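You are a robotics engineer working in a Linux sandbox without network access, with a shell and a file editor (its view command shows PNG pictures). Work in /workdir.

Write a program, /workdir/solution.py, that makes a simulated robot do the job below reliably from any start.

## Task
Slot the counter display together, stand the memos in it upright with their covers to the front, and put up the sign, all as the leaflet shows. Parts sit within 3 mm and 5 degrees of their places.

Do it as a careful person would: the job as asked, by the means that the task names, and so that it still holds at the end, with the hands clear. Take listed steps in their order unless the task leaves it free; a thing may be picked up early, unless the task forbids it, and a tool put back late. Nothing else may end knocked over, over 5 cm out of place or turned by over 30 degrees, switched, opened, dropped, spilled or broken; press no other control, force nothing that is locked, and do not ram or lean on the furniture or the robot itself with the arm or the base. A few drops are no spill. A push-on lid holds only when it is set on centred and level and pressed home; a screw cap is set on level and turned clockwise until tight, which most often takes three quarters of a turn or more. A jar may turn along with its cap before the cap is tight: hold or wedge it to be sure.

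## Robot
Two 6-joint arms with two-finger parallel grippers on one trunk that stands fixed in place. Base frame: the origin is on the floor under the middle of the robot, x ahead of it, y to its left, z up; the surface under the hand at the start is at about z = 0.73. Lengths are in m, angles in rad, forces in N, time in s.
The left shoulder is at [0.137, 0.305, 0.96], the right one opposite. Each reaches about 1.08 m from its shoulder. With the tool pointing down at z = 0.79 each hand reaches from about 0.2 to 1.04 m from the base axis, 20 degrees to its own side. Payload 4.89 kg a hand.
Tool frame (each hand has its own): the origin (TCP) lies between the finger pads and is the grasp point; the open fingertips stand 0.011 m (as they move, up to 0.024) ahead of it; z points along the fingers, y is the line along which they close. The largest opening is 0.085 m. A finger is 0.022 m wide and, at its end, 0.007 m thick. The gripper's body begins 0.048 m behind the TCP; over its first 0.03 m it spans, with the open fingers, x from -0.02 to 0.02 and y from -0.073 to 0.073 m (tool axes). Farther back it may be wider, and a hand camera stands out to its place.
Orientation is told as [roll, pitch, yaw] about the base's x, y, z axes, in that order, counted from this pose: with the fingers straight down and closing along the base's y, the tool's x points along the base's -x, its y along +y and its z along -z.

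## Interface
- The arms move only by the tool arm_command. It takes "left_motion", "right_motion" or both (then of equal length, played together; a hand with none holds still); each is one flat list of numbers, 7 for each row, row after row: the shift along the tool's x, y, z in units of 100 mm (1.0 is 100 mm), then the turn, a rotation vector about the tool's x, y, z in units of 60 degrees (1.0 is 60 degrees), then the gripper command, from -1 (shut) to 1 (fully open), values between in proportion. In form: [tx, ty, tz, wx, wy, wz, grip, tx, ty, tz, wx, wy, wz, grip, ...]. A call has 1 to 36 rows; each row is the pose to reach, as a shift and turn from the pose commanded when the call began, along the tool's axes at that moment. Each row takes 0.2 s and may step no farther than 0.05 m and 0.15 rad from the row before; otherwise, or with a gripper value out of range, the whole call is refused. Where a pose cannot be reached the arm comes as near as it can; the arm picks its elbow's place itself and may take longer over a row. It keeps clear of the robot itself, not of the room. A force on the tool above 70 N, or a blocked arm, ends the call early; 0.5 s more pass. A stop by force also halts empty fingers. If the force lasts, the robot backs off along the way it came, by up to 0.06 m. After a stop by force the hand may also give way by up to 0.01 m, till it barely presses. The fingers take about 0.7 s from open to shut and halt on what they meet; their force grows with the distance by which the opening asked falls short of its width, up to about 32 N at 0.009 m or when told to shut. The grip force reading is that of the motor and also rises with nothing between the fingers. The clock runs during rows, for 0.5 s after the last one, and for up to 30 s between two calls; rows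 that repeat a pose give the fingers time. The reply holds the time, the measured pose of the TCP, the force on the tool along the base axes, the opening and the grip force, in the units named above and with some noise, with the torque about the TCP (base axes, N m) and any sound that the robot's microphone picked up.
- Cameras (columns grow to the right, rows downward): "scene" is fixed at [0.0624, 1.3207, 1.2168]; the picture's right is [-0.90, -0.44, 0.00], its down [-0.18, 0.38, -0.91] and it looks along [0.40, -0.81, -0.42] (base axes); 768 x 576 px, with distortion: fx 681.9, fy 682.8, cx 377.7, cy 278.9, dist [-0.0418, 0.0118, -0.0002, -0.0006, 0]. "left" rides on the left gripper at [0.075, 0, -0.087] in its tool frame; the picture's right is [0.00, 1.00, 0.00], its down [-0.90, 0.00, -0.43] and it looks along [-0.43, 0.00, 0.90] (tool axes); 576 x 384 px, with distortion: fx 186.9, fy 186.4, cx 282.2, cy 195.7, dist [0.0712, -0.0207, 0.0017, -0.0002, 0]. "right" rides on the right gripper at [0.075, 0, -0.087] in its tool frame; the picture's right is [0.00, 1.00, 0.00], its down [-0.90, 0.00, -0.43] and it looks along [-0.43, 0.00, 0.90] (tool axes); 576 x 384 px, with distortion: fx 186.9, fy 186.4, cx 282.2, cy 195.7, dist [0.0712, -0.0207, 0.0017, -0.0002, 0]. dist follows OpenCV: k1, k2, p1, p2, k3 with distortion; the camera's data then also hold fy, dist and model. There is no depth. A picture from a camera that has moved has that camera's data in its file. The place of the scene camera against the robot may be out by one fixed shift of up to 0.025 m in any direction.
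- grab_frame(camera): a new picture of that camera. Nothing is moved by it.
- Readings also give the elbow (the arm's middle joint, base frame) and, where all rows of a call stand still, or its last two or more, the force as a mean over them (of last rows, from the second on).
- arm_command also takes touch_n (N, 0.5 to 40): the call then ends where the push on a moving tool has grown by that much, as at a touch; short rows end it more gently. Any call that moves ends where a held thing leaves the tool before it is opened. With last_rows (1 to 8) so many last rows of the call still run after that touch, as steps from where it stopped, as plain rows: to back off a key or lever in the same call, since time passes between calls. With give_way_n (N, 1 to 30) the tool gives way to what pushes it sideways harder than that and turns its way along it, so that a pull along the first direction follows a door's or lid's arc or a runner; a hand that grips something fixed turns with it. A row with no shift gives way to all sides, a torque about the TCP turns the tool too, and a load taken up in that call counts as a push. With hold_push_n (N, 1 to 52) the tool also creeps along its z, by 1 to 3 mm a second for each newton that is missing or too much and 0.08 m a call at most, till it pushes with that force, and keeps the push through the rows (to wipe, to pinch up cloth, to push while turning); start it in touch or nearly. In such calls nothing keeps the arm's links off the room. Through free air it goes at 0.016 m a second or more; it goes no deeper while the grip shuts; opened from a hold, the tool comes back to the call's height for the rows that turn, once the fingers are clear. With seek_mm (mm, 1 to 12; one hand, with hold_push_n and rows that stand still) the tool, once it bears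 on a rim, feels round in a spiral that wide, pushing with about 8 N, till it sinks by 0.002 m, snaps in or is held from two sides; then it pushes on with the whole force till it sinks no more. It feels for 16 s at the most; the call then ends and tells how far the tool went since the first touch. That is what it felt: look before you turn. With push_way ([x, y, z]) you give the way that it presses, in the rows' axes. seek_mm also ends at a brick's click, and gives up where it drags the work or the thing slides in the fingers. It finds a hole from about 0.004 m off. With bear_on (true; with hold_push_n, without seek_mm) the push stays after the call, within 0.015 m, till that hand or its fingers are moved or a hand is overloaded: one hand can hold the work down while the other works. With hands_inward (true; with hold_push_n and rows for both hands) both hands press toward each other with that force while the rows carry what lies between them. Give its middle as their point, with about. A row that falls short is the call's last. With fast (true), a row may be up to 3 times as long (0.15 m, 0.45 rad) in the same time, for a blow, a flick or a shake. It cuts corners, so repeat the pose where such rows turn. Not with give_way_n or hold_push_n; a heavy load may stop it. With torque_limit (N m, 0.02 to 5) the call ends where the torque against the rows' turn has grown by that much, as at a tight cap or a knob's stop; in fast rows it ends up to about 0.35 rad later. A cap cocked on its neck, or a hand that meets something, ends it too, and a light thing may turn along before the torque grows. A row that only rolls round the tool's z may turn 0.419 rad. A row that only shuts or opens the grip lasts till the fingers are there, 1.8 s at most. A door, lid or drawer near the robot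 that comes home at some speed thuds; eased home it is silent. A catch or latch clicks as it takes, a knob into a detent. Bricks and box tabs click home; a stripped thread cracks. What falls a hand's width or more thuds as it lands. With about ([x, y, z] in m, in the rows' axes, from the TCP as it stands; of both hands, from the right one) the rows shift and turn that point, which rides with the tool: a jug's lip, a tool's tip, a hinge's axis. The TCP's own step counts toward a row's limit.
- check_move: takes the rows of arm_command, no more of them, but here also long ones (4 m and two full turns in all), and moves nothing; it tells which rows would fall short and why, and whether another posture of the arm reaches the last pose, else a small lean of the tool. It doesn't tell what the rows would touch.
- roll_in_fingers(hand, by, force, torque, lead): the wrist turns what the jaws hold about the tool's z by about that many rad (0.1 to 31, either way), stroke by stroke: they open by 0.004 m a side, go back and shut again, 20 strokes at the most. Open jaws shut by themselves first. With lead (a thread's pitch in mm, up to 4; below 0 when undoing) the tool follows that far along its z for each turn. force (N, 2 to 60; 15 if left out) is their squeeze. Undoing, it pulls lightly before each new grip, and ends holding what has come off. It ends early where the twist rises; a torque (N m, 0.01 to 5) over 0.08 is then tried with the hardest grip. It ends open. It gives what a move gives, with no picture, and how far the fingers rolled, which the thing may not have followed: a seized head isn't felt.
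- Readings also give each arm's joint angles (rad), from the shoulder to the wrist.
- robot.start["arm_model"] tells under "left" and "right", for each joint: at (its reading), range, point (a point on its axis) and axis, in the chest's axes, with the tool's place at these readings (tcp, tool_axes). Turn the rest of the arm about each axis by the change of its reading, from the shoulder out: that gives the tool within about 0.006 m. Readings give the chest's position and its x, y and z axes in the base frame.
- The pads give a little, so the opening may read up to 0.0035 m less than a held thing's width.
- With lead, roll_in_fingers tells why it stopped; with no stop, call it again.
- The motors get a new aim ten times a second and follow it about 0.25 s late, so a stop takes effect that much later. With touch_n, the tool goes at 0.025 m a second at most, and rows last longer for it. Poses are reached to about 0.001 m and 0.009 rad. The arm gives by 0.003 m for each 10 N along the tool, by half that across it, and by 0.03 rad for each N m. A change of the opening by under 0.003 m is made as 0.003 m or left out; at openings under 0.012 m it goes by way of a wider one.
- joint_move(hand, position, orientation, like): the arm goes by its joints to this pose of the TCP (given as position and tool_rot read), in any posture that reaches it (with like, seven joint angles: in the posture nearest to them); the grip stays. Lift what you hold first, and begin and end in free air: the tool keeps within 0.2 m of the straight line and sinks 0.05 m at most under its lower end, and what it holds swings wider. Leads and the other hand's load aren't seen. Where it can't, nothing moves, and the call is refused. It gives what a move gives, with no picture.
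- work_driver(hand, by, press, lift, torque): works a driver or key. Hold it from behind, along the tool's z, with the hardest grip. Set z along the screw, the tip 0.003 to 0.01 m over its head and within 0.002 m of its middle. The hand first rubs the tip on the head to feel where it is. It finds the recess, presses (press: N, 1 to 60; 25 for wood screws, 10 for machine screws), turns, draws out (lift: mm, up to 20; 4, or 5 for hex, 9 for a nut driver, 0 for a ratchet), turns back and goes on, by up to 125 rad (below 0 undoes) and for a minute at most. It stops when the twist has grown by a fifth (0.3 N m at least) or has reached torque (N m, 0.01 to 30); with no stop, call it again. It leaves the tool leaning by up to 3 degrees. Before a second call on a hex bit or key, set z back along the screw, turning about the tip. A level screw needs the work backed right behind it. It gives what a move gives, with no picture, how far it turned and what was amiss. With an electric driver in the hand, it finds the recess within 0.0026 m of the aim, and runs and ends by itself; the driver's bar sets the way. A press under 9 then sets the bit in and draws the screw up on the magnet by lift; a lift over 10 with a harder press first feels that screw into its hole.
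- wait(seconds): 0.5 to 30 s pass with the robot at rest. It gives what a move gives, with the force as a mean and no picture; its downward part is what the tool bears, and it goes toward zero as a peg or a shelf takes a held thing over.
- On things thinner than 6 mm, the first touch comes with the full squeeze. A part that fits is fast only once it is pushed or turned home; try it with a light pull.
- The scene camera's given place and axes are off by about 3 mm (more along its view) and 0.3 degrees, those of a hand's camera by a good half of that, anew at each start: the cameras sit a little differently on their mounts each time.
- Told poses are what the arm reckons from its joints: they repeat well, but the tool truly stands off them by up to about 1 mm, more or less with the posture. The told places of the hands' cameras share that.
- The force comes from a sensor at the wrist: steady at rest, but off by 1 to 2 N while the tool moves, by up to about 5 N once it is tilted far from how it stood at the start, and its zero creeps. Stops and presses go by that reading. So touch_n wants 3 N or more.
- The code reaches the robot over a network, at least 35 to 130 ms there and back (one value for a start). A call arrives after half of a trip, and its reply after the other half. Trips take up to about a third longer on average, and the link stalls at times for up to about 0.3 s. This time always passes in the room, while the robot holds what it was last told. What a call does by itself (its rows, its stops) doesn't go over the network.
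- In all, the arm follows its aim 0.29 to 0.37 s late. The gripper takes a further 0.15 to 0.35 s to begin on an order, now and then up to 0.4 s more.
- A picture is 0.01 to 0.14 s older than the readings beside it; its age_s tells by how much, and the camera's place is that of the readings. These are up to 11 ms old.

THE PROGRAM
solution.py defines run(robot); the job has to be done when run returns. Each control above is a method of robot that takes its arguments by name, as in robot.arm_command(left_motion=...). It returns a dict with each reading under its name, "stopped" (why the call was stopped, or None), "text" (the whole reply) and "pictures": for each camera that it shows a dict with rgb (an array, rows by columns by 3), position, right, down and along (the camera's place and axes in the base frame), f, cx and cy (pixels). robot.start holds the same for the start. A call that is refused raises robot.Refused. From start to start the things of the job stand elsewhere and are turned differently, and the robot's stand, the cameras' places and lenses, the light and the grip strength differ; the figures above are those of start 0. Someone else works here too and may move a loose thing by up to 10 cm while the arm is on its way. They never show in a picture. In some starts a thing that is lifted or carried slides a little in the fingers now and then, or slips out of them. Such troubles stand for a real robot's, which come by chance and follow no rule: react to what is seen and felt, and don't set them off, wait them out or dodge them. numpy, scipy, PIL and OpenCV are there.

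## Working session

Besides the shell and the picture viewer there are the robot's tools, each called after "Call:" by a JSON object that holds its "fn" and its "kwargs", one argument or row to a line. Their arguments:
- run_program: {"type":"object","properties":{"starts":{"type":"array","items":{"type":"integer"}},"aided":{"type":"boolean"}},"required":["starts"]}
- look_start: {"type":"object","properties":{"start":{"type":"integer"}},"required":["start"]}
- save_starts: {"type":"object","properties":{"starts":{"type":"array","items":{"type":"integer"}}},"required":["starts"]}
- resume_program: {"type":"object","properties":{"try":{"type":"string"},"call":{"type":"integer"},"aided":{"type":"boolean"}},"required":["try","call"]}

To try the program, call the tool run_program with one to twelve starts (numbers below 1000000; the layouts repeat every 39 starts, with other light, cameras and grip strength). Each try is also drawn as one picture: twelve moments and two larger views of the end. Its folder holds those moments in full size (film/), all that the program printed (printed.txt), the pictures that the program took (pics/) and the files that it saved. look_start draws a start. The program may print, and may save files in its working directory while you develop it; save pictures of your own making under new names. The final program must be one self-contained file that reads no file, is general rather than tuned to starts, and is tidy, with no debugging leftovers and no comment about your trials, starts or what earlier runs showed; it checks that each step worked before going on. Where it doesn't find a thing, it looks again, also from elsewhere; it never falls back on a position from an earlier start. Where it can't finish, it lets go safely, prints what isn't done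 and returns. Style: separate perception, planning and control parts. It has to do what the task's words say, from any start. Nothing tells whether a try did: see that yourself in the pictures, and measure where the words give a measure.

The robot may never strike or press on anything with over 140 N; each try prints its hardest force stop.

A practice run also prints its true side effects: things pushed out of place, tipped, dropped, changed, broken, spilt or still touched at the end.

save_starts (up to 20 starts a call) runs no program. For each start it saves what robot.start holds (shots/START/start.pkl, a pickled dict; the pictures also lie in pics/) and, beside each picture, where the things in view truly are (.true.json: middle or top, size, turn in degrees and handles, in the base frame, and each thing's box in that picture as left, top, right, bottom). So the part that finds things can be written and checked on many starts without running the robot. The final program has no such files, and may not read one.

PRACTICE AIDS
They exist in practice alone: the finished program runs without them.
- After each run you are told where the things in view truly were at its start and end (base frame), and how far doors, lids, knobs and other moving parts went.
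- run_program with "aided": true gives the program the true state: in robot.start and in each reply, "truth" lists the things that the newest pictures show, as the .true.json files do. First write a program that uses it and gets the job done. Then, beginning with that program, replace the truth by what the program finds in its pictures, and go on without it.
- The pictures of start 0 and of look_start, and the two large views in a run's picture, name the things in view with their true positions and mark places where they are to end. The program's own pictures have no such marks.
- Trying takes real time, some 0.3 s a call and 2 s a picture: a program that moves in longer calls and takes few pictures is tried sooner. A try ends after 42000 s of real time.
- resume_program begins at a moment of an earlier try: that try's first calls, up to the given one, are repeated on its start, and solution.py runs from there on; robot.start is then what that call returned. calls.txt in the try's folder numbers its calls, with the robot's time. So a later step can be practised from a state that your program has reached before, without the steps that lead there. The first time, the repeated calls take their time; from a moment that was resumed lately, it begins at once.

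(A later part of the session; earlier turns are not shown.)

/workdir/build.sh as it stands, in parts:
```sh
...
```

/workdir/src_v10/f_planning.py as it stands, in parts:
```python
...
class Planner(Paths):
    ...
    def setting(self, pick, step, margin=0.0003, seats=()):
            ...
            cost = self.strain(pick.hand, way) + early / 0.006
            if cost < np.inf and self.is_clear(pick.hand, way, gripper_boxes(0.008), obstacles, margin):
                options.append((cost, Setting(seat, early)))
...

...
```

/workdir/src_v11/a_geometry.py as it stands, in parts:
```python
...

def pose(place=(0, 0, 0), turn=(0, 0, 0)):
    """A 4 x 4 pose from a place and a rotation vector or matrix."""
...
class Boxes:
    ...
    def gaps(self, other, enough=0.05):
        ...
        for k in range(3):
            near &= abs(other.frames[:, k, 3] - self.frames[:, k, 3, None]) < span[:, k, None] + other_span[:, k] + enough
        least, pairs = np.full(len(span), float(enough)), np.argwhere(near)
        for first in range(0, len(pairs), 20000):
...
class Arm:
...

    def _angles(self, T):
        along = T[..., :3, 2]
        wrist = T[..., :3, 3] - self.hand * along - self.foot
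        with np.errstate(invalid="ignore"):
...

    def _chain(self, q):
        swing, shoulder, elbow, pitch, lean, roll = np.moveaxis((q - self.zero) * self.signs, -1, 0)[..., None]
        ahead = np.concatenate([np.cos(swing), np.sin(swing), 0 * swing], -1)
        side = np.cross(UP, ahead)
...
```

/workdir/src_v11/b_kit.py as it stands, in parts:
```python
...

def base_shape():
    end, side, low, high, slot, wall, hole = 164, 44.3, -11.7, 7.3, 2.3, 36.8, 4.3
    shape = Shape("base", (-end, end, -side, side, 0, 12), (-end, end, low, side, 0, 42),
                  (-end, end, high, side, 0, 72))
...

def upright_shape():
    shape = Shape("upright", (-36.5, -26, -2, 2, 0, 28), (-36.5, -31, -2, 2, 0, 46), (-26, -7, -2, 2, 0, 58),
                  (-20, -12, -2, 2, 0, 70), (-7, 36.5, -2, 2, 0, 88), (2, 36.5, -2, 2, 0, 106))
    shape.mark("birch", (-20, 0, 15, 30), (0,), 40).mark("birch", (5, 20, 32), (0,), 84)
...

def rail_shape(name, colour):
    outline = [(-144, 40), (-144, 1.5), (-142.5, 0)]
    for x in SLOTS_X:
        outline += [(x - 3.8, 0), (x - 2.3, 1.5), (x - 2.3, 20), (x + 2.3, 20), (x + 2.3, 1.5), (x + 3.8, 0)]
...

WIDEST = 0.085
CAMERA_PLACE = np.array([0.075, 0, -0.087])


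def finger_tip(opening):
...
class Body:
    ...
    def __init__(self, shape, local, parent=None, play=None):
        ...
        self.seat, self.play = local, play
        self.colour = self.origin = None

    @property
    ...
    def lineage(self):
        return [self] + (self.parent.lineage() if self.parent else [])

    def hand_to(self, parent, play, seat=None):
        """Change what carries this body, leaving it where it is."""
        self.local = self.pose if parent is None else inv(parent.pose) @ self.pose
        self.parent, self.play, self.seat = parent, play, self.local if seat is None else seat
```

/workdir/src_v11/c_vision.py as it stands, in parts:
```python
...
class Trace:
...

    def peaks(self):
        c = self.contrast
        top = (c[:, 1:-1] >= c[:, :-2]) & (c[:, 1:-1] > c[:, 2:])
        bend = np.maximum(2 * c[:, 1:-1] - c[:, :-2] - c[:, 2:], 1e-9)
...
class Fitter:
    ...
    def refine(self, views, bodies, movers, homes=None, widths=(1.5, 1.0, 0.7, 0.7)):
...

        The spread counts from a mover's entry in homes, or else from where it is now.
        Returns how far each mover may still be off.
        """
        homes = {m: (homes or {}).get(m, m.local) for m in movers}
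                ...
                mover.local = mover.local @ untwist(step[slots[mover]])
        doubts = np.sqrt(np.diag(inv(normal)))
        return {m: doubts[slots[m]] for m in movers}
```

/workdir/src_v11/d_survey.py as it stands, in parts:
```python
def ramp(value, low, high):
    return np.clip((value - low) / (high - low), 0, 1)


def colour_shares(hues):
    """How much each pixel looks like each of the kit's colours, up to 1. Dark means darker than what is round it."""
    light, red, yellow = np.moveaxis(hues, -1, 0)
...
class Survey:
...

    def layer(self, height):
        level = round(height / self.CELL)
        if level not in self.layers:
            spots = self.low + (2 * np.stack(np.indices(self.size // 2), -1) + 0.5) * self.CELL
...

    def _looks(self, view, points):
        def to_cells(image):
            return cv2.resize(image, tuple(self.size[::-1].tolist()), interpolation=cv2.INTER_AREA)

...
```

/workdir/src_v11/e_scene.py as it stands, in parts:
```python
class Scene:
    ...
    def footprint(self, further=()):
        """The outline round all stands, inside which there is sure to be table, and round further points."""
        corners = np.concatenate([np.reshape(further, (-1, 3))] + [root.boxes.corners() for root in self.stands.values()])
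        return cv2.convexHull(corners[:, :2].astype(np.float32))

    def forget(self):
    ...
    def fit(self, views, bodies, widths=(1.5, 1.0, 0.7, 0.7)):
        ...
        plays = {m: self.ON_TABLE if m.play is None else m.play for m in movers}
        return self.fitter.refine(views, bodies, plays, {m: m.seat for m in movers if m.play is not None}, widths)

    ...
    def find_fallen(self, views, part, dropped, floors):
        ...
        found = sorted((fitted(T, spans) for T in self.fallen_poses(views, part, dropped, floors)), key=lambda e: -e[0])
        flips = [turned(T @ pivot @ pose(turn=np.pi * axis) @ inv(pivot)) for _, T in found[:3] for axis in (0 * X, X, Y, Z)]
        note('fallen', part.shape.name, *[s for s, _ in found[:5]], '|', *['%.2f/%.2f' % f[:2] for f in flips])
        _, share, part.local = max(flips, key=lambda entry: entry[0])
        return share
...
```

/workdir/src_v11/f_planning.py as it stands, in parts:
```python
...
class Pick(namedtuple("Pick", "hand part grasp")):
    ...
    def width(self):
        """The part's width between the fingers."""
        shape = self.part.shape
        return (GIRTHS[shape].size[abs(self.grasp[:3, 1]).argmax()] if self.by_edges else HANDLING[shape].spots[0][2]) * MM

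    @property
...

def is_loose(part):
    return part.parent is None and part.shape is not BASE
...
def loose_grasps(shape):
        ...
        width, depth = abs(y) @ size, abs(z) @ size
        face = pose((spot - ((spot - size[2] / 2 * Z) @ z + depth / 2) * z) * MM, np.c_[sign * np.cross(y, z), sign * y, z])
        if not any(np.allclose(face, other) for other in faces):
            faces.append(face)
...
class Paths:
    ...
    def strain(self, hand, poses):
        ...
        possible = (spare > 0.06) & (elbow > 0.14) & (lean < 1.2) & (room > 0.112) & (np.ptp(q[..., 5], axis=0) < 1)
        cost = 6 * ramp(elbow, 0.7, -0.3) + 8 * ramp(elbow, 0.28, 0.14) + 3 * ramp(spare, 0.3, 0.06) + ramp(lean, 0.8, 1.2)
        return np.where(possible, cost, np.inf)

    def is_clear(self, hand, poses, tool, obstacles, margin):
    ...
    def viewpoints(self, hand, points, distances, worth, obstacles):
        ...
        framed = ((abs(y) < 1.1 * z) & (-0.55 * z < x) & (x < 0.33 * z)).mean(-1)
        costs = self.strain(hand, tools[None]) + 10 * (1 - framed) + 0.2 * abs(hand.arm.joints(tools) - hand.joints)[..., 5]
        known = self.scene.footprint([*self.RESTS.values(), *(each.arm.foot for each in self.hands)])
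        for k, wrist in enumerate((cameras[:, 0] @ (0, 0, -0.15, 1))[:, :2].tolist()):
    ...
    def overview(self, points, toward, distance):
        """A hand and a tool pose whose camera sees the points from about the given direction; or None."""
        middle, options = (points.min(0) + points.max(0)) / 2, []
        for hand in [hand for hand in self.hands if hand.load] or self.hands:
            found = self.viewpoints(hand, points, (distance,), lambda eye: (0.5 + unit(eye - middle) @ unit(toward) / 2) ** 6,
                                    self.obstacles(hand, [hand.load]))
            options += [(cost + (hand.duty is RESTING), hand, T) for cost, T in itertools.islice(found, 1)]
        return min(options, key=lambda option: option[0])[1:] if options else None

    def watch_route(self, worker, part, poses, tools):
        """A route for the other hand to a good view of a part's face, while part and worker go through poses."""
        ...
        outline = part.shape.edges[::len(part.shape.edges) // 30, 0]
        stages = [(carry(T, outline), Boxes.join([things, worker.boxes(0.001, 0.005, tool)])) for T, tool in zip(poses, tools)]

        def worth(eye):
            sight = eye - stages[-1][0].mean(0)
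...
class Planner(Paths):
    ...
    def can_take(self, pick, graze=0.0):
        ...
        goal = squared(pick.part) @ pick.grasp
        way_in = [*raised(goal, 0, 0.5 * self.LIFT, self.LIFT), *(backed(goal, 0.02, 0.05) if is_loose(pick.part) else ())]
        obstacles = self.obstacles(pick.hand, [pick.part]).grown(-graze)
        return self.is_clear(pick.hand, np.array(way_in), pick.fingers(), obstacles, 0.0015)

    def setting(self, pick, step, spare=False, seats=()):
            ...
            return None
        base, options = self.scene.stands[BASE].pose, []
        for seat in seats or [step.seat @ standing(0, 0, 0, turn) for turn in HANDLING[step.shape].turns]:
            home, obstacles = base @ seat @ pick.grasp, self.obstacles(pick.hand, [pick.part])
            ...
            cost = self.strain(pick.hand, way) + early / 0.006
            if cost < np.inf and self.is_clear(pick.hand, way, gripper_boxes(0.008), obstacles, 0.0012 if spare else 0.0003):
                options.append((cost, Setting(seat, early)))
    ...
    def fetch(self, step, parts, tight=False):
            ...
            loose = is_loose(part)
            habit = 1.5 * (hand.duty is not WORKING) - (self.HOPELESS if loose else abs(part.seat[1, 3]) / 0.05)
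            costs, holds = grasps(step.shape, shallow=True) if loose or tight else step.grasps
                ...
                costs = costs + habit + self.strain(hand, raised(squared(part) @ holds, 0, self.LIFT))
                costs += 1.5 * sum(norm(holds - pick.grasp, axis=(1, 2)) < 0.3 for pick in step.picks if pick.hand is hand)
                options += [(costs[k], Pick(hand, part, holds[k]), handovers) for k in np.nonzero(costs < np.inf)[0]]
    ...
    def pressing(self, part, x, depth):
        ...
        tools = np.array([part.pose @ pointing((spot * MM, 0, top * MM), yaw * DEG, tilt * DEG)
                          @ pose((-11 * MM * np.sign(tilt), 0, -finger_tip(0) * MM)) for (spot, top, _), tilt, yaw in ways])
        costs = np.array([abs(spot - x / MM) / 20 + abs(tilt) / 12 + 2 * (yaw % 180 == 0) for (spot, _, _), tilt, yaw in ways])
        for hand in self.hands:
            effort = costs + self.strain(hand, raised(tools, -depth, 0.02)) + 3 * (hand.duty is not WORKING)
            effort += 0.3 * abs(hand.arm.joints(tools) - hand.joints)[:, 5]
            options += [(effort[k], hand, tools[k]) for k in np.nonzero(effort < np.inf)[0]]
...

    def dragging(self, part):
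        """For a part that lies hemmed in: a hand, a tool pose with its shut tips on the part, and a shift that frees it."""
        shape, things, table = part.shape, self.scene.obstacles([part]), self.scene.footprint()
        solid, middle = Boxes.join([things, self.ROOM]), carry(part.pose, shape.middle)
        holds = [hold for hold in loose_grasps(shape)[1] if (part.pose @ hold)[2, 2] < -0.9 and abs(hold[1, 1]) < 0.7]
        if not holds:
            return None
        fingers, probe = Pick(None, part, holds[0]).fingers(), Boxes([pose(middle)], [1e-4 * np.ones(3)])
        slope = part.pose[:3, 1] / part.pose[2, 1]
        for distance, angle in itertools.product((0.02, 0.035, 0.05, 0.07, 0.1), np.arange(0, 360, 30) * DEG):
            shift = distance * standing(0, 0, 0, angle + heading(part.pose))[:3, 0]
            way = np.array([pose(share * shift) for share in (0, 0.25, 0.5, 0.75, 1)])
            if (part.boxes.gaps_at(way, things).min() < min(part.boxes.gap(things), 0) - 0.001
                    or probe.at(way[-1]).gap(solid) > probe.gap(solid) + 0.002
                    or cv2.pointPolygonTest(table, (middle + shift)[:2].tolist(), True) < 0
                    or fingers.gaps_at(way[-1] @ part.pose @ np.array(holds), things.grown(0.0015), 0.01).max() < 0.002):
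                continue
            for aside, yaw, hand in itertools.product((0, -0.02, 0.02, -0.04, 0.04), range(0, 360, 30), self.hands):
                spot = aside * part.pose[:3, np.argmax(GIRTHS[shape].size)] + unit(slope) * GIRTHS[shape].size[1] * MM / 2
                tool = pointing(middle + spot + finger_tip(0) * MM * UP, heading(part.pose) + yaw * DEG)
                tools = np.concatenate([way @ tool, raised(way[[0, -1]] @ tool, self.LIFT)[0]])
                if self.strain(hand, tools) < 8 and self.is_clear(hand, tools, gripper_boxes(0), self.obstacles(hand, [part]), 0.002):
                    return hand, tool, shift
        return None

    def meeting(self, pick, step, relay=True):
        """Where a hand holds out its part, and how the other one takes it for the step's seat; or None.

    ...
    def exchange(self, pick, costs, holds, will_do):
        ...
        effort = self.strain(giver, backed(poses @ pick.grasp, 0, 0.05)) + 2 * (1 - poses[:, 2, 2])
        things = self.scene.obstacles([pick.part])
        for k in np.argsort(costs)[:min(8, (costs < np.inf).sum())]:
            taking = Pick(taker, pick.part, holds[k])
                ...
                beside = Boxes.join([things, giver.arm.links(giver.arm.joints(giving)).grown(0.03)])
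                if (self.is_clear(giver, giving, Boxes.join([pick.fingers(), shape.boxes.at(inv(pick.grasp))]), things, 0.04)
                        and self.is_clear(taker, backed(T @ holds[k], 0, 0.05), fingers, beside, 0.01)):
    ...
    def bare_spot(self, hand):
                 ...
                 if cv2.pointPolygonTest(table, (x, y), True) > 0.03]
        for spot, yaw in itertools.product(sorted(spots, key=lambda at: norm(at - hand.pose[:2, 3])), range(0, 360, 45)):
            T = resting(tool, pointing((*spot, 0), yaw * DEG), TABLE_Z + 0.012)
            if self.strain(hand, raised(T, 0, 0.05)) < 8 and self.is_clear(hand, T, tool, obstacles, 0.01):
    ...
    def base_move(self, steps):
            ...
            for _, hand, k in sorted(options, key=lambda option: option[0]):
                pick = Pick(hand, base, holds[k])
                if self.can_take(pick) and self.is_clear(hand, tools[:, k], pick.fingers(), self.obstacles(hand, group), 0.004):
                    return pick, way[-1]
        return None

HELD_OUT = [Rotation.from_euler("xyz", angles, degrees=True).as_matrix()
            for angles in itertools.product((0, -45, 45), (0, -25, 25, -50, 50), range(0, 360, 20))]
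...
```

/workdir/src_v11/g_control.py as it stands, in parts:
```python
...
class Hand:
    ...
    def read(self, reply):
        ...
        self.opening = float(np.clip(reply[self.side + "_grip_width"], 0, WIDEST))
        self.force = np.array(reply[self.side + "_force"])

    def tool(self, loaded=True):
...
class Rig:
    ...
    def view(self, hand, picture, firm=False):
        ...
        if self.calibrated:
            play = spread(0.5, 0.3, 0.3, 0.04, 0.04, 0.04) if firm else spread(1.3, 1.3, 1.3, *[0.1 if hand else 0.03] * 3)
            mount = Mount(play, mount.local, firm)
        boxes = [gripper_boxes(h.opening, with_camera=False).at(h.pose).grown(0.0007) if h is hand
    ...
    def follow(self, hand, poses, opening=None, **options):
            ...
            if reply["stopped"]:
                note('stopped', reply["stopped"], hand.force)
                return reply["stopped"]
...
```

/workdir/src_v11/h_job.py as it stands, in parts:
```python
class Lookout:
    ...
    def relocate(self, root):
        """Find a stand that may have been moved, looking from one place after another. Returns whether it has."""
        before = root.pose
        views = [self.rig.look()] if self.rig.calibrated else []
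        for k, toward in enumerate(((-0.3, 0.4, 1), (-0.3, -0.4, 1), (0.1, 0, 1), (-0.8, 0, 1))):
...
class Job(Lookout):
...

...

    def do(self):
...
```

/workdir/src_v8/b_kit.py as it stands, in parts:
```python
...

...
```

```bash
cd /workdir && cat > e_tmp.py <<'EOF'
from ed import *
# geometry
sub('a_geometry', '''def pose(place=(0, 0, 0)''', '''def ramp(value, low, high):
    """Rises from 0 at low to 1 at high."""
    return np.clip((value - low) / (high - low), 0, 1)


def pose(place=(0, 0, 0)''')
sub('d_survey', '''def ramp(value, low, high):
    return np.clip((value - low) / (high - low), 0, 1)


''', '')
sub('a_geometry', '''            near &= abs(other.frames[:, k, 3] - self.frames[:, k, 3, None]) < span[:, k, None] + other_span[:, k] + enough
''', '''            apart = abs(other.frames[:, k, 3] - self.frames[:, k, 3, None])
            near &= apart < span[:, k, None] + other_span[:, k] + enough
''')
sub('a_geometry', '''    def _angles(self, T):
''', '''    def _angles(self, T):
        """The six angles of the chain for tool poses, before the joints' own signs and zeros."""
''')
sub('a_geometry', '''    def _chain(self, q):
''', '''    def _chain(self, q):
        """The points of the chain from shoulder to wrist, and the tool's x and z axes."""
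''')
# kit
sub('b_kit', '''def base_shape():
''', '''def base_shape():
    """Three steps, with four slots for the uprights and a hole for the sign."""
''')
sub('b_kit', '''def upright_shape():
''', '''def upright_shape():
    """A stepped plate with a notch for each rail."""
''')
sub('b_kit', '''def rail_shape(name, colour):
''', '''def rail_shape(name, colour):
    """A strip with a notch for each upright."""
''')
cut('b_kit', '''
    def hand_to(self''', None, '')
sub('h_job', '''        part.hand_to(hand.frame, self.LOOSE_PLAY if pick.by_edges else self.HELD_PLAY)
        part.local = part.seat = held
''', '''        part.put(hand.frame, held, self.LOOSE_PLAY if pick.by_edges else self.HELD_PLAY)
''')
sub('b_kit', '''        return [self] + (self.parent.lineage() if self.parent else [])
''', '''        return [self] + (self.parent.lineage() if self.parent else [])

    def put(self, parent, seat, play):
        """Give this body a seat on another carrier, or with none in the room."""
        self.parent, self.local, self.seat, self.play = parent, seat, seat, play
''')
sub('h_job', '''        part.parent, part.local, part.seat, part.play = stand, seat, seat, play
        self.rig.grip''', '''        part.put(stand, seat, play)
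        self.rig.grip''')
sub('h_job', '''            part.parent, part.local, part.seat, part.play = stand, seat, seat, play
''', '''            part.put(stand, seat, play)
''')
sub('h_job', '''                part.parent, part.local, part.seat, part.play = None, lying, lying, self.LOOSE_PLAY
''', '''                part.put(None, lying, self.LOOSE_PLAY)
''')
sub('b_kit', '''        self.colour = self.origin = None
''', '''        self.colour = None
        self.origin = None  # for a part that has been taken: its rack, with its seat and play there
''')
sub('b_kit', '''}


WIDEST = 0.085''', '''}

WIDEST = 0.085''')
# vision
sub('c_vision', '''        The spread counts from a mover's entry in homes, or else from where it is now.
        Returns how far each mover may still be off.
''', '''        The spread counts from a mover's entry in homes, or else from where it is now.
''')
sub('c_vision', '''        doubts = np.sqrt(np.diag(inv(normal)))
        return {m: doubts[slots[m]] for m in movers}
''', '')
sub('c_vision', '''    def peaks(self):
''', '''    def peaks(self):
        """For each sample and each offset, where exactly the contrast peaks and how clearly."""
''')
sub('e_scene', '''        return self.fitter.refine(views, bodies, plays,''', '''        self.fitter.refine(views, bodies, plays,''')
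sub('d_survey', '''    def layer(self, height):
''', '''    def layer(self, height):
        """For each look, a map of how strongly the views show it at a height over the table."""
''')
sub('d_survey', '''    def _looks(self, view, points):
''', '''    def _looks(self, view, points):
        """One view's maps of colours and of edge directions on a plane, and the weight of each spot."""
''')
sub('e_scene', '''        corners = np.concatenate([np.reshape(further, (-1, 3))] + [root.boxes.corners() for root in self.stands.values()])
        return cv2.convexHull(corners[:, :2].astype(np.float32))
''', '''        corners = [np.reshape(further, (-1, 3))] + [root.boxes.corners() for root in self.stands.values()]
        return cv2.convexHull(np.concatenate(corners)[:, :2].astype(np.float32))
''')
sub('e_scene', '''        flips = [turned(T @ pivot @ pose(turn=np.pi * axis) @ inv(pivot)) for _, T in found[:3] for axis in (0 * X, X, Y, Z)]
''', '''        flips = [turned(T @ pivot @ pose(turn=np.pi * axis) @ inv(pivot))
                 for _, T in found[:3] for axis in (0 * X, X, Y, Z)]
''')
# planning
sub('f_planning', '''        shape = self.part.shape
        return (GIRTHS[shape].size[abs(self.grasp[:3, 1]).argmax()] if self.by_edges else HANDLING[shape].spots[0][2]) * MM
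''', '''        if self.by_edges:
            return GIRTHS[self.part.shape].size[abs(self.grasp[:3, 1]).argmax()] * MM
        return HANDLING[self.part.shape].spots[0][2] * MM
''')
sub('f_planning', '''        face = pose((spot - ((spot - size[2] / 2 * Z) @ z + depth / 2) * z) * MM, np.c_[sign * np.cross(y, z), sign * y, z])
''', '''        on_face = spot - ((spot - size[2] / 2 * Z) @ z + depth / 2) * z
        face = pose(on_face * MM, np.c_[sign * np.cross(y, z), sign * y, z])
''')
sub('f_planning', '''        cost = 6 * ramp(elbow, 0.7, -0.3) + 8 * ramp(elbow, 0.28, 0.14) + 3 * ramp(spare, 0.3, 0.06) + ramp(lean, 0.8, 1.2)
        return np.where(possible, cost, np.inf)
''', '''        stretch = 6 * ramp(elbow, 0.7, -0.3) + 8 * ramp(elbow, 0.28, 0.14)
        return np.where(possible, stretch + 3 * ramp(spare, 0.3, 0.06) + ramp(lean, 0.8, 1.2), np.inf)
''')
sub('f_planning', '''        costs = self.strain(hand, tools[None]) + 10 * (1 - framed) + 0.2 * abs(hand.arm.joints(tools) - hand.joints)[..., 5]
''', '''        roll = abs(hand.arm.joints(tools) - hand.joints)[..., 5]
        costs = self.strain(hand, tools[None]) + 10 * (1 - framed) + 0.2 * roll
''')
sub('f_planning', '''        middle, options = (points.min(0) + points.max(0)) / 2, []
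        for hand in [hand for hand in self.hands if hand.load] or self.hands:
            found = self.viewpoints(hand, points, (distance,), lambda eye: (0.5 + unit(eye - middle) @ unit(toward) / 2) ** 6,
                                    self.obstacles(hand, [hand.load]))
''', '''        middle, options = (points.min(0) + points.max(0)) / 2, []

        def worth(eye):
            return (0.5 + unit(eye - middle) @ unit(toward) / 2) ** 6

        for hand in [hand for hand in self.hands if hand.load] or self.hands:
            found = self.viewpoints(hand, points, (distance,), worth, self.obstacles(hand, [hand.load]))
''')
sub('f_planning', '''        stages = [(carry(T, outline), Boxes.join([things, worker.boxes(0.001, 0.005, tool)])) for T, tool in zip(poses, tools)]
''', '''        stages = [(carry(T, outline), Boxes.join([things, worker.boxes(0.001, 0.005, tool)]))
                  for T, tool in zip(poses, tools)]
''')
sub('f_planning', '''        way_in = [*raised(goal, 0, 0.5 * self.LIFT, self.LIFT), *(backed(goal, 0.02, 0.05) if is_loose(pick.part) else ())]
        obstacles = self.obstacles(pick.hand, [pick.part]).grown(-graze)
        return self.is_clear(pick.hand, np.array(way_in), pick.fingers(), obstacles, 0.0015)
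''', '''        way_in = raised(goal, 0, 0.5 * self.LIFT, self.LIFT)
        if is_loose(pick.part):
            way_in = np.concatenate([way_in, backed(goal, 0.02, 0.05)])
        obstacles = self.obstacles(pick.hand, [pick.part]).grown(-graze)
        return self.is_clear(pick.hand, way_in, pick.fingers(), obstacles, 0.0015)
''')
sub('f_planning', '''        base, options = self.scene.stands[BASE].pose, []
        for seat in seats or''', '''        base, margin, options = self.scene.stands[BASE].pose, 0.0012 if spare else 0.0003, []
        for seat in seats or''')
sub('f_planning', '''gripper_boxes(0.008), obstacles, 0.0012 if spare else 0.0003):''', '''gripper_boxes(0.008), obstacles, margin):''')
sub('f_planning', '''            habit = 1.5 * (hand.duty is not WORKING)''', '''            tried = [pick.grasp for pick in step.picks if pick.hand is hand]
            habit = 1.5 * (hand.duty is not WORKING)''')
sub('f_planning', '''norm(holds - pick.grasp, axis=(1, 2)) < 0.3 for pick in step.picks if pick.hand is hand)''', '''norm(holds - grasp, axis=(1, 2)) < 0.3 for grasp in tried)''')
sub('f_planning', '''                          @ pose((-11 * MM * np.sign(tilt), 0, -finger_tip(0) * MM)) for (spot, top, _), tilt, yaw in ways])
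        costs = np.array([abs(spot - x / MM) / 20 + abs(tilt) / 12 + 2 * (yaw % 180 == 0) for (spot, _, _), tilt, yaw in ways])
''', '''                          @ pose((-11 * MM * np.sign(tilt), 0, -finger_tip(0) * MM))
                          for (spot, top, _), tilt, yaw in ways])
        costs = np.array([abs(spot - x / MM) / 20 + abs(tilt) / 12 + 2 * (yaw % 180 == 0)
                          for (spot, _, _), tilt, yaw in ways])
''')
cut('f_planning', '''    def dragging(self, part):''', '''    def meeting(self''', '''    def dragging(self, part):
        """For a part that lies hemmed in: a hand, a pose with its shut tips on the part, and a shift that frees it."""
        shape, things, table = part.shape, self.scene.obstacles([part]), self.scene.footprint()
        solid, middle = Boxes.join([things, self.ROOM]), carry(part.pose, shape.middle)
        holds = [hold for hold in loose_grasps(shape)[1] if (part.pose @ hold)[2, 2] < -0.9 and abs(hold[1, 1]) < 0.7]
        if not holds:
            return None
        fingers, probe = Pick(None, part, holds[0]).fingers(), Boxes([pose(middle)], [1e-4 * np.ones(3)])
        size, tips = GIRTHS[shape].size, gripper_boxes(0)
        face = middle + unit(part.pose[:3, 1] / part.pose[2, 1]) * size[1] * MM / 2 + finger_tip(0) * MM * UP
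        for distance, angle in itertools.product((0.02, 0.035, 0.05, 0.07, 0.1), np.arange(0, 360, 30) * DEG):
            shift = distance * standing(0, 0, 0, angle + heading(part.pose))[:3, 0]
            way = np.array([pose(share * shift) for share in (0, 0.25, 0.5, 0.75, 1)])
            if (part.boxes.gaps_at(way, things).min() < min(part.boxes.gap(things), 0) - 0.001
                    or probe.at(way[-1]).gap(solid) > probe.gap(solid) + 0.002
                    or cv2.pointPolygonTest(table, (middle + shift)[:2].tolist(), True) < 0
                    or fingers.gaps_at(way[-1] @ part.pose @ holds, things.grown(0.0015), 0.01).max() < 0.002):
                continue
            for aside, yaw, hand in itertools.product((0, -0.02, 0.02, -0.04, 0.04), range(0, 360, 30), self.hands):
                tool = pointing(face + aside * part.pose[:3, np.argmax(size)], heading(part.pose) + yaw * DEG)
                tools = np.concatenate([way @ tool, raised(way[[0, -1]] @ tool, self.LIFT)[0]])
                if (self.strain(hand, tools) < 8
                        and self.is_clear(hand, tools, tips, self.obstacles(hand, [part]), 0.002)):
                    return hand, tool, shift
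        return None

''')
sub('f_planning', '''        things = self.scene.obstacles([pick.part])
        for k in np.argsort(costs)[:min(8''', '''        things, laden = self.scene.obstacles([pick.part]), Boxes.join([pick.fingers(), shape.boxes.at(inv(pick.grasp))])
        for k in np.argsort(costs)[:min(8''')
sub('f_planning', '''giving, Boxes.join([pick.fingers(), shape.boxes.at(inv(pick.grasp))]), things, 0.04)''', '''giving, laden, things, 0.04)''')
sub('f_planning', '''        for spot, yaw in itertools.product(sorted(spots, key=lambda at: norm(at - hand.pose[:2, 3])), range(0, 360, 45)):
''', '''        spots.sort(key=lambda at: norm(at - hand.pose[:2, 3]))
        for spot, yaw in itertools.product(spots, range(0, 360, 45)):
''')
sub('f_planning', '''                pick = Pick(hand, base, holds[k])
                if self.can_take(pick) and self.is_clear(hand, tools[:, k], pick.fingers(), self.obstacles(hand, group), 0.004):
''', '''                pick, obstacles = Pick(hand, base, holds[k]), self.obstacles(hand, group)
                if self.can_take(pick) and self.is_clear(hand, tools[:, k], pick.fingers(), obstacles, 0.004):
''')
cut('f_planning', '''HELD_OUT = [''', None, '')
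sub('f_planning', '''def is_loose(part):''', '''# The turns in which a part may be held out to the other hand, and those from which a hand's camera may look.
HELD_OUT = [Rotation.from_euler("xyz", angles, degrees=True).as_matrix()
            for angles in itertools.product((0, -45, 45), (0, -25, 25, -50, 50), range(0, 360, 20))]
OUTLOOKS = np.array([[pointing((0, 0, 0), yaw * DEG, tilt * DEG) @ pose(turn=roll * DEG * Z)
                      for roll in range(0, 360, 30)]
                     for tilt, every in ((0, 360), (15, 30), (30, 20), (45, 15), (60, 15), (72, 15))
                     for yaw in range(0, 360, every)])


def is_loose(part):''')
# control
sub('g_control', '''            play = spread(0.5, 0.3, 0.3, 0.04, 0.04, 0.04) if firm else spread(1.3, 1.3, 1.3, *[0.1 if hand else 0.03] * 3)
''', '''            turn = 0.1 if hand else 0.03
            play = spread(0.5, 0.3, 0.3, 0.04, 0.04, 0.04) if firm else spread(1.3, 1.3, 1.3, turn, turn, turn)
''')
sub('g_control', '''        self.force = np.array(reply[self.side + "_force"])
''', '')
sub('g_control', '''note('stopped', reply["stopped"], hand.force)''', '''note('stopped', reply["stopped"], _force(hand))''')
sub('h_job', 'hand.force', '_force(hand)', 0)
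cut('h_job', '''    SCANS = ''', '''    HIGH = ''', '''    # Two rounds of looks from high over the table, each look as (hand, x, y, yaw, tilt).
    SCANS = ((("right", 0.42, -0.28, 0, 5), ("right", 0.62, -0.14, 0, 15), ("right", 0.42, 0.06, 0, 5),
              ("left", 0.36, 0.58, 0, 5), ("left", 0.54, 0.60, 0, 0), ("left", 0.64, 0.20, 0, 20),
              ("left", 0.45, 0.28, 0, 0)),
             (("left", 0.56, 0.42, 0, 10), ("left", 0.42, 0.72, 0, 0), ("left", 0.70, 0.26, 0, 10),
              ("left", 0.32, 0.40, 0, 15), ("right", 0.56, 0.04, 0, 10), ("right", 0.70, 0.0, -45, 15),
              ("right", 0.62, -0.32, 0, 0)))
''')
sub('h_job', '''        before = root.pose
        views = [self.rig.look()] if''', '''        before = root.boxes.corners()
        views = [self.rig.look()] if''')
sub('h_job', '''norm(carry(root.pose @ inv(before), root.boxes.corners()) - root.boxes.corners(), axis=1).max() > 0.006''', '''norm(root.boxes.corners() - before, axis=1).max() > 0.006''')
sub('h_job', '''    def do(self):
''', '''    def do(self):
        """The whole job. Prints what is left undone."""
''')
EOF
python3 e_tmp.py && cat >> harness.py <<'EOF'
def _force(hand): return np.array(next(r for _, _, r in _ROBOT.log[::-1] if hand.side + '_force' in r)[hand.side + '_force'])
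EOF
python3 lint.py; tail -c 300 src/b_kit.py; tail -c 300 src/c_vision.py; echo ------; tail -c 200 src/f_planning.py; echo -----; cat dv.py; grep -n "force" x_inject.py
```

```text
unused global run
attrs only stored set()
no doc __init__ 14
no doc __init__ 12
no doc __init__ 10
undefined set()
)

    def lineage(self):
        return [self] + (self.parent.lineage() if self.parent else [])

    def put(self, parent, seat, play):
        """Give this body a seat on another carrier, or with none in the room."""
        self.parent, self.local, self.seat, self.play = parent, seat, seat, play
ghted @ swell, weight * swell) / (weight @ swell ** 2 + 1)
                normal += weighted @ lever
                pull += weighted @ offset
            step = np.linalg.solve(normal, pull)
            for mover in movers:
                mover.local = mover.local @ untwist(step[slots[mover]])


------
lf.obstacles(hand, group)
                if self.can_take(pick) and self.is_clear(hand, tools[:, k], pick.fingers(), obstacles, 0.004):
                    return pick, way[-1]
        return None


-----
"""offline helpers"""
import glob,json,os,pickle,sys
import numpy as np,cv2
for f in sorted(glob.glob('/workdir/src/[a-z]_*.py')): exec(compile(open(f).read(),f,'exec'))
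np.set_printoptions(precision=2,suppress=True,linewidth=170)
CAM_NOM=pose([0.075,0,-0.087],np.array([[0,1,0],[-0.9026,0,-0.4304],[-0.4304,0,0.9026]]).T)
def loadpic(f):
    f=f.replace('.png',''); d=json.load(open(f+'.json')); d['rgb']=cv2.imread(f+'.png')[...,::-1].copy(); return d
def mkview(f,mount,opening=0.085):
    v=View(loadpic(f),mount,Boxes())
    if 'scene' not in f: v.robot_boxes=gripper_boxes(opening,False).at(v.told@inv(CAM_NOM)).grown(0.001)
    return v
def draw(view,fitter,bodies,scale=3,crop=True,gain=1.0,pad=15):
    im=cv2.resize(np.clip(view.rgb[...,::-1]*float(gain),0,255).astype(np.uint8),None,fx=scale,fy=scale,interpolation=cv2.INTER_CUBIC); px=[]
    for t in fitter.traces([view],bodies):
        t.look(2); o,w=t.nearest(0.8); px.append(t.pixels)
        for p,ww in zip(t.pixels,w):
            q=(p+0.5)*scale-0.5
            cv2.circle(im,(int(q[0]*16),int(q[1]*16)),14,(0,255,0) if ww>0.4 else (255,0,255),-1,cv2.LINE_AA,4)
    if crop and px:
        px=np.concatenate(px); a=np.maximum(px.min(0)-pad,0).astype(int)*scale; b=(px.max(0)+pad).astype(int)*scale
        im=im[int(a[1]):int(b[1]),int(a[0]):int(b[0])]
    return im
def tile(ims,out,W=1800):
    rows=[];cur=[];w=0
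    for im in ims:
        if w+im.shape[1]>W and cur: rows.append(cur);cur=[];w=0
        cur.append(im[:,:W]);w+=im.shape[1]
    rows.append(cur); R=[]
    for r in rows:
        h=max(i.shape[0] for i in r); x=np.hstack([cv2.copyMakeBorder(i,0,h-i.shape[0],0,0,0) for i in r]); R.append(cv2.copyMakeBorder(x,0,0,0,W-x.shape[1],0))
    cv2.imwrite(out,np.vstack(R),[1,90])
def mm(T): t=twist(T); return np.r_[t[:3]*1000,t[3:]/DEG]
def filled(rack):
    L=[]
    for sh,T in RACK_SEATS[rack.shape]:
        b=Body(sh,T,rack); b.seat=T; L.append(b)
    return L

class Replay:
    """a robot that plays back a logged try"""
    class Refused(Exception): pass
    def __init__(s,folder):
        s.folder=folder; s.log=pickle.load(open(folder+'/log.pkl','rb')); s.k=0
        s.files=[f for f in sorted(glob.glob(folder+'/pics/*.png'),key=lambda f:int(f.split('/')[-1].split('_')[0])) if '/000_' not in f]; s.index={}
        n=0
        for k,(name,kw,r) in enumerate(s.log):
            if name=='grab_frame': s.index[k]=s.files[n] if n<len(s.files) else None; n+=1
        s.start=s.fill(0)
    def fill(s,k):
        r=dict(s.log[k][2])
        if r.get('pictures'): r['pictures']={c:{**p,'rgb':cv2.imread(s.index[k] if k else f'{s.folder}/pics/000_{c}.png')[...,::-1].copy()} for c,p in r['pictures'].items()}
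        return r
    def __getattr__(s,name):
        def call(**kw):
            s.k+=1
            if s.k>=len(s.log): raise EOFError
            assert s.log[s.k][0]==name,(s.k,name,s.log[s.k][0])
            return s.fill(s.k)
        return call

def logged_views(folder,first=0,last=10**9):
    """all views of a logged try: list of (call, camera, View), and the rig"""
    rp=Replay(folder); rig=Rig(rp); out=[]; H={h.side:h for h in rig.hands}
    for k,(name,kw,r) in enumerate(rp.log):
        if k>last: break
        if 'left_position' in r:
            for h in rig.hands: h.read(r)
        if r.get('pictures') and k>=first:
            for c,p in rp.fill(k)['pictures'].items(): out.append((k,c,rig.view(H.get(c),p)))
    return out,rig
def onplane(v,px,z):
    K=np.array([[v.focal[0],0,v.centre[0]],[0,v.focal[1],v.centre[1]],[0,0,1]])
    d=v.pose[:3,:3]@np.r_[cv2.undistortPoints(np.array([[px]],float),K,v.dist)[0,0],1]; return v.pose[:3,3]+d*(z-v.pose[2,3])/d[2]
def truth_world(i):
    """approximate poses (x,y,yaw) of base and racks from the truth of shots/i (short rack: 3 of its memos only)"""
    from tr import things
    T=things(i%39); W={}
    def of(n): return [t for t in T if t['name']==n]
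    def st(c,yaw): return standing(c[0],c[1],.73,yaw*DEG)
    b=of('display base')[0]; W[BASE]=st(b['centre'],b['yaw'])
    u=of('slotted upright'); W[UPRIGHT_RACK]=st(np.mean([t['centre'] for t in u],0),u[0]['yaw']+90)
    n=of('name rail')[0]; W[RAIL_RACK]=st(np.mean([t['centre'] for t in [n]+of('slotted rail')],0),n['yaw'])
    m=of('pocket memo'); g=[[m[0]]]
    for it in range(3):
        for t in m:
            for o in g[0]:
                d=carry(inv(st(o['centre'],o['yaw'])),t['centre'])
                if t not in g[0] and abs(d[0])<.004 and abs(o['yaw']-t['yaw'])<2: g[0].append(t)
    g.append([t for t in m if t not in g[0]]); g.sort(key=len)
    for sh,L in zip((SHORT_RACK,LONG_RACK),g):
        F=st(L[0]['centre'],L[0]['yaw']); y=carry(inv(F),[t['centre'] for t in L])[:,1]
        W[sh]=F@pose((0,(y.min()+y.max())/2 if sh is LONG_RACK else y.min()+.063,0))
    return W

def note(*a): print(*a)

def restored(folder,call):
    """a Job in the state that a logged try had at a call (no robot behind it)"""
    exec(open('/workdir/state.py').read(),globals()); rp=Replay('runs/'+folder); job=Job(rp); rp.k=call
    st=pickle.load(open('runs/'+folder+'/states.pkl','rb'))
    if call not in st: sys.exit(str(sorted(st)))
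    r=next(rp.log[k][2] for k in range(call,-1,-1) if 'left_position' in rp.log[k][2])
    for h in job.rig.hands: h.read(r)
    _restore(job,st[call]); return job

def view_at(job,k,firm=True,old=False):
    rig=job.rig; rp=rig.robot
    r=next(rp.log[j][2] for j in range(k,-1,-1) if 'left_position' in rp.log[j][2])
    for h in rig.hands: h.read(r)
    (c,p),=rp.fill(k)['pictures'].items()
    if old: p['cx']+=.5; p['cy']+=.5
    return rig.view({h.side:h for h in rig.hands}.get(c),p,firm and c!='scene')
```

```bash
cd /workdir && python3 - <<'EOF'
import glob
for f in sorted(glob.glob('src/[a-z]_*.py')):
    s=open(f).read().rstrip('\n')+('\n' if 'h_job' in f else '\n\n\n'); open(f,'w').write(s)
s=open('harness.py').read()
EOF
head -c 50 state.py; sed -i '1s/^/\n\n/' state.py; ./build.sh && cat > t70.py <<'EOF'
# replay a logged try through the present source and report where the commands first differ
import sys,time
from dv import *
exec(open('state.py').read())
def note(*a): pass
def _keep(j): return ''
def _force(h): return 0
class R(Replay):
    def __getattr__(s,name):
        inner=Replay.__getattr__(s,name)
        def call(**kw):
            if s.k+1<len(s.log):
                n,old,_=s.log[s.k+1]
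                same=n==name and set(old)==set(kw) and all(np.shape(old[k])==np.shape(kw[k]) and (old[k]==kw[k] if isinstance(kw[k],str) else np.allclose(old[k],kw[k],atol=2e-3)) for k in kw)
                if not same: print('differs at',s.k+1,'of',len(s.log),n,name,{k:np.shape(v) for k,v in old.items()},{k:np.shape(v) for k,v in kw.items()}); raise SystemExit
            return inner(**kw)
        return call
t=time.time(); r=R('runs/'+sys.argv[1])
try: Job(r).do()
finally: print('reached',r.k,'of',len(r.log),time.time()-t)
EOF
export OMP_NUM_THREADS=1; ulimit -v 1800000; (timeout 560 python3 t70.py 025_start325 2>&1 | tail -8) & (timeout 560 python3 t70.py 025_start318 2>&1 | tail -8); wait
```

```text
def _snap(job):
    sc = job.scene; B = list(sc.bo2592 solution.py
         ~~~~~~~~~^^
  File "/workdir/src/h_job.py", line 661, in do
    if self.insist("survey", self.survey):
       ~~~~~~~~~~~^^^^^^^^^^^^^^^^^^^^^^^
  File "/workdir/src/h_job.py", line 626, in insist
    note('STATE', _keep(self))
                  ^^^^^
NameError: name '_keep' is not defined
         ~~~~~~~~~^^
  File "/workdir/src/h_job.py", line 661, in do
    if self.insist("survey", self.survey):
       ~~~~~~~~~~~^^^^^^^^^^^^^^^^^^^^^^^
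  File "/workdir/src/h_job.py", line 626, in insist
    note('STATE', _keep(self))
                  ^^^^^
NameError: name '_keep' is not defined
```

```bash
cd /workdir && sed -i 's/^class R(Replay):/import dv; dv.note=note; dv._keep=_keep; dv._force=_force\nclass R(Replay):/' t70.py; export OMP_NUM_THREADS=1; ulimit -v 1800000; (timeout 560 python3 t70.py 025_start325 2>&1 | tail -8) & (timeout 560 python3 t70.py 025_start318 2>&1 | tail -8); wait
```

```text
upright 1: the upright rack has been moved
The display is complete.
reached 832 of 833 94.28392958641052
upright 2: the upright has left the fingers
upright 3: the upright has left the fingers
sign: the rail rack was hard to see
The display is complete.
reached 884 of 885 121.75975012779236
```

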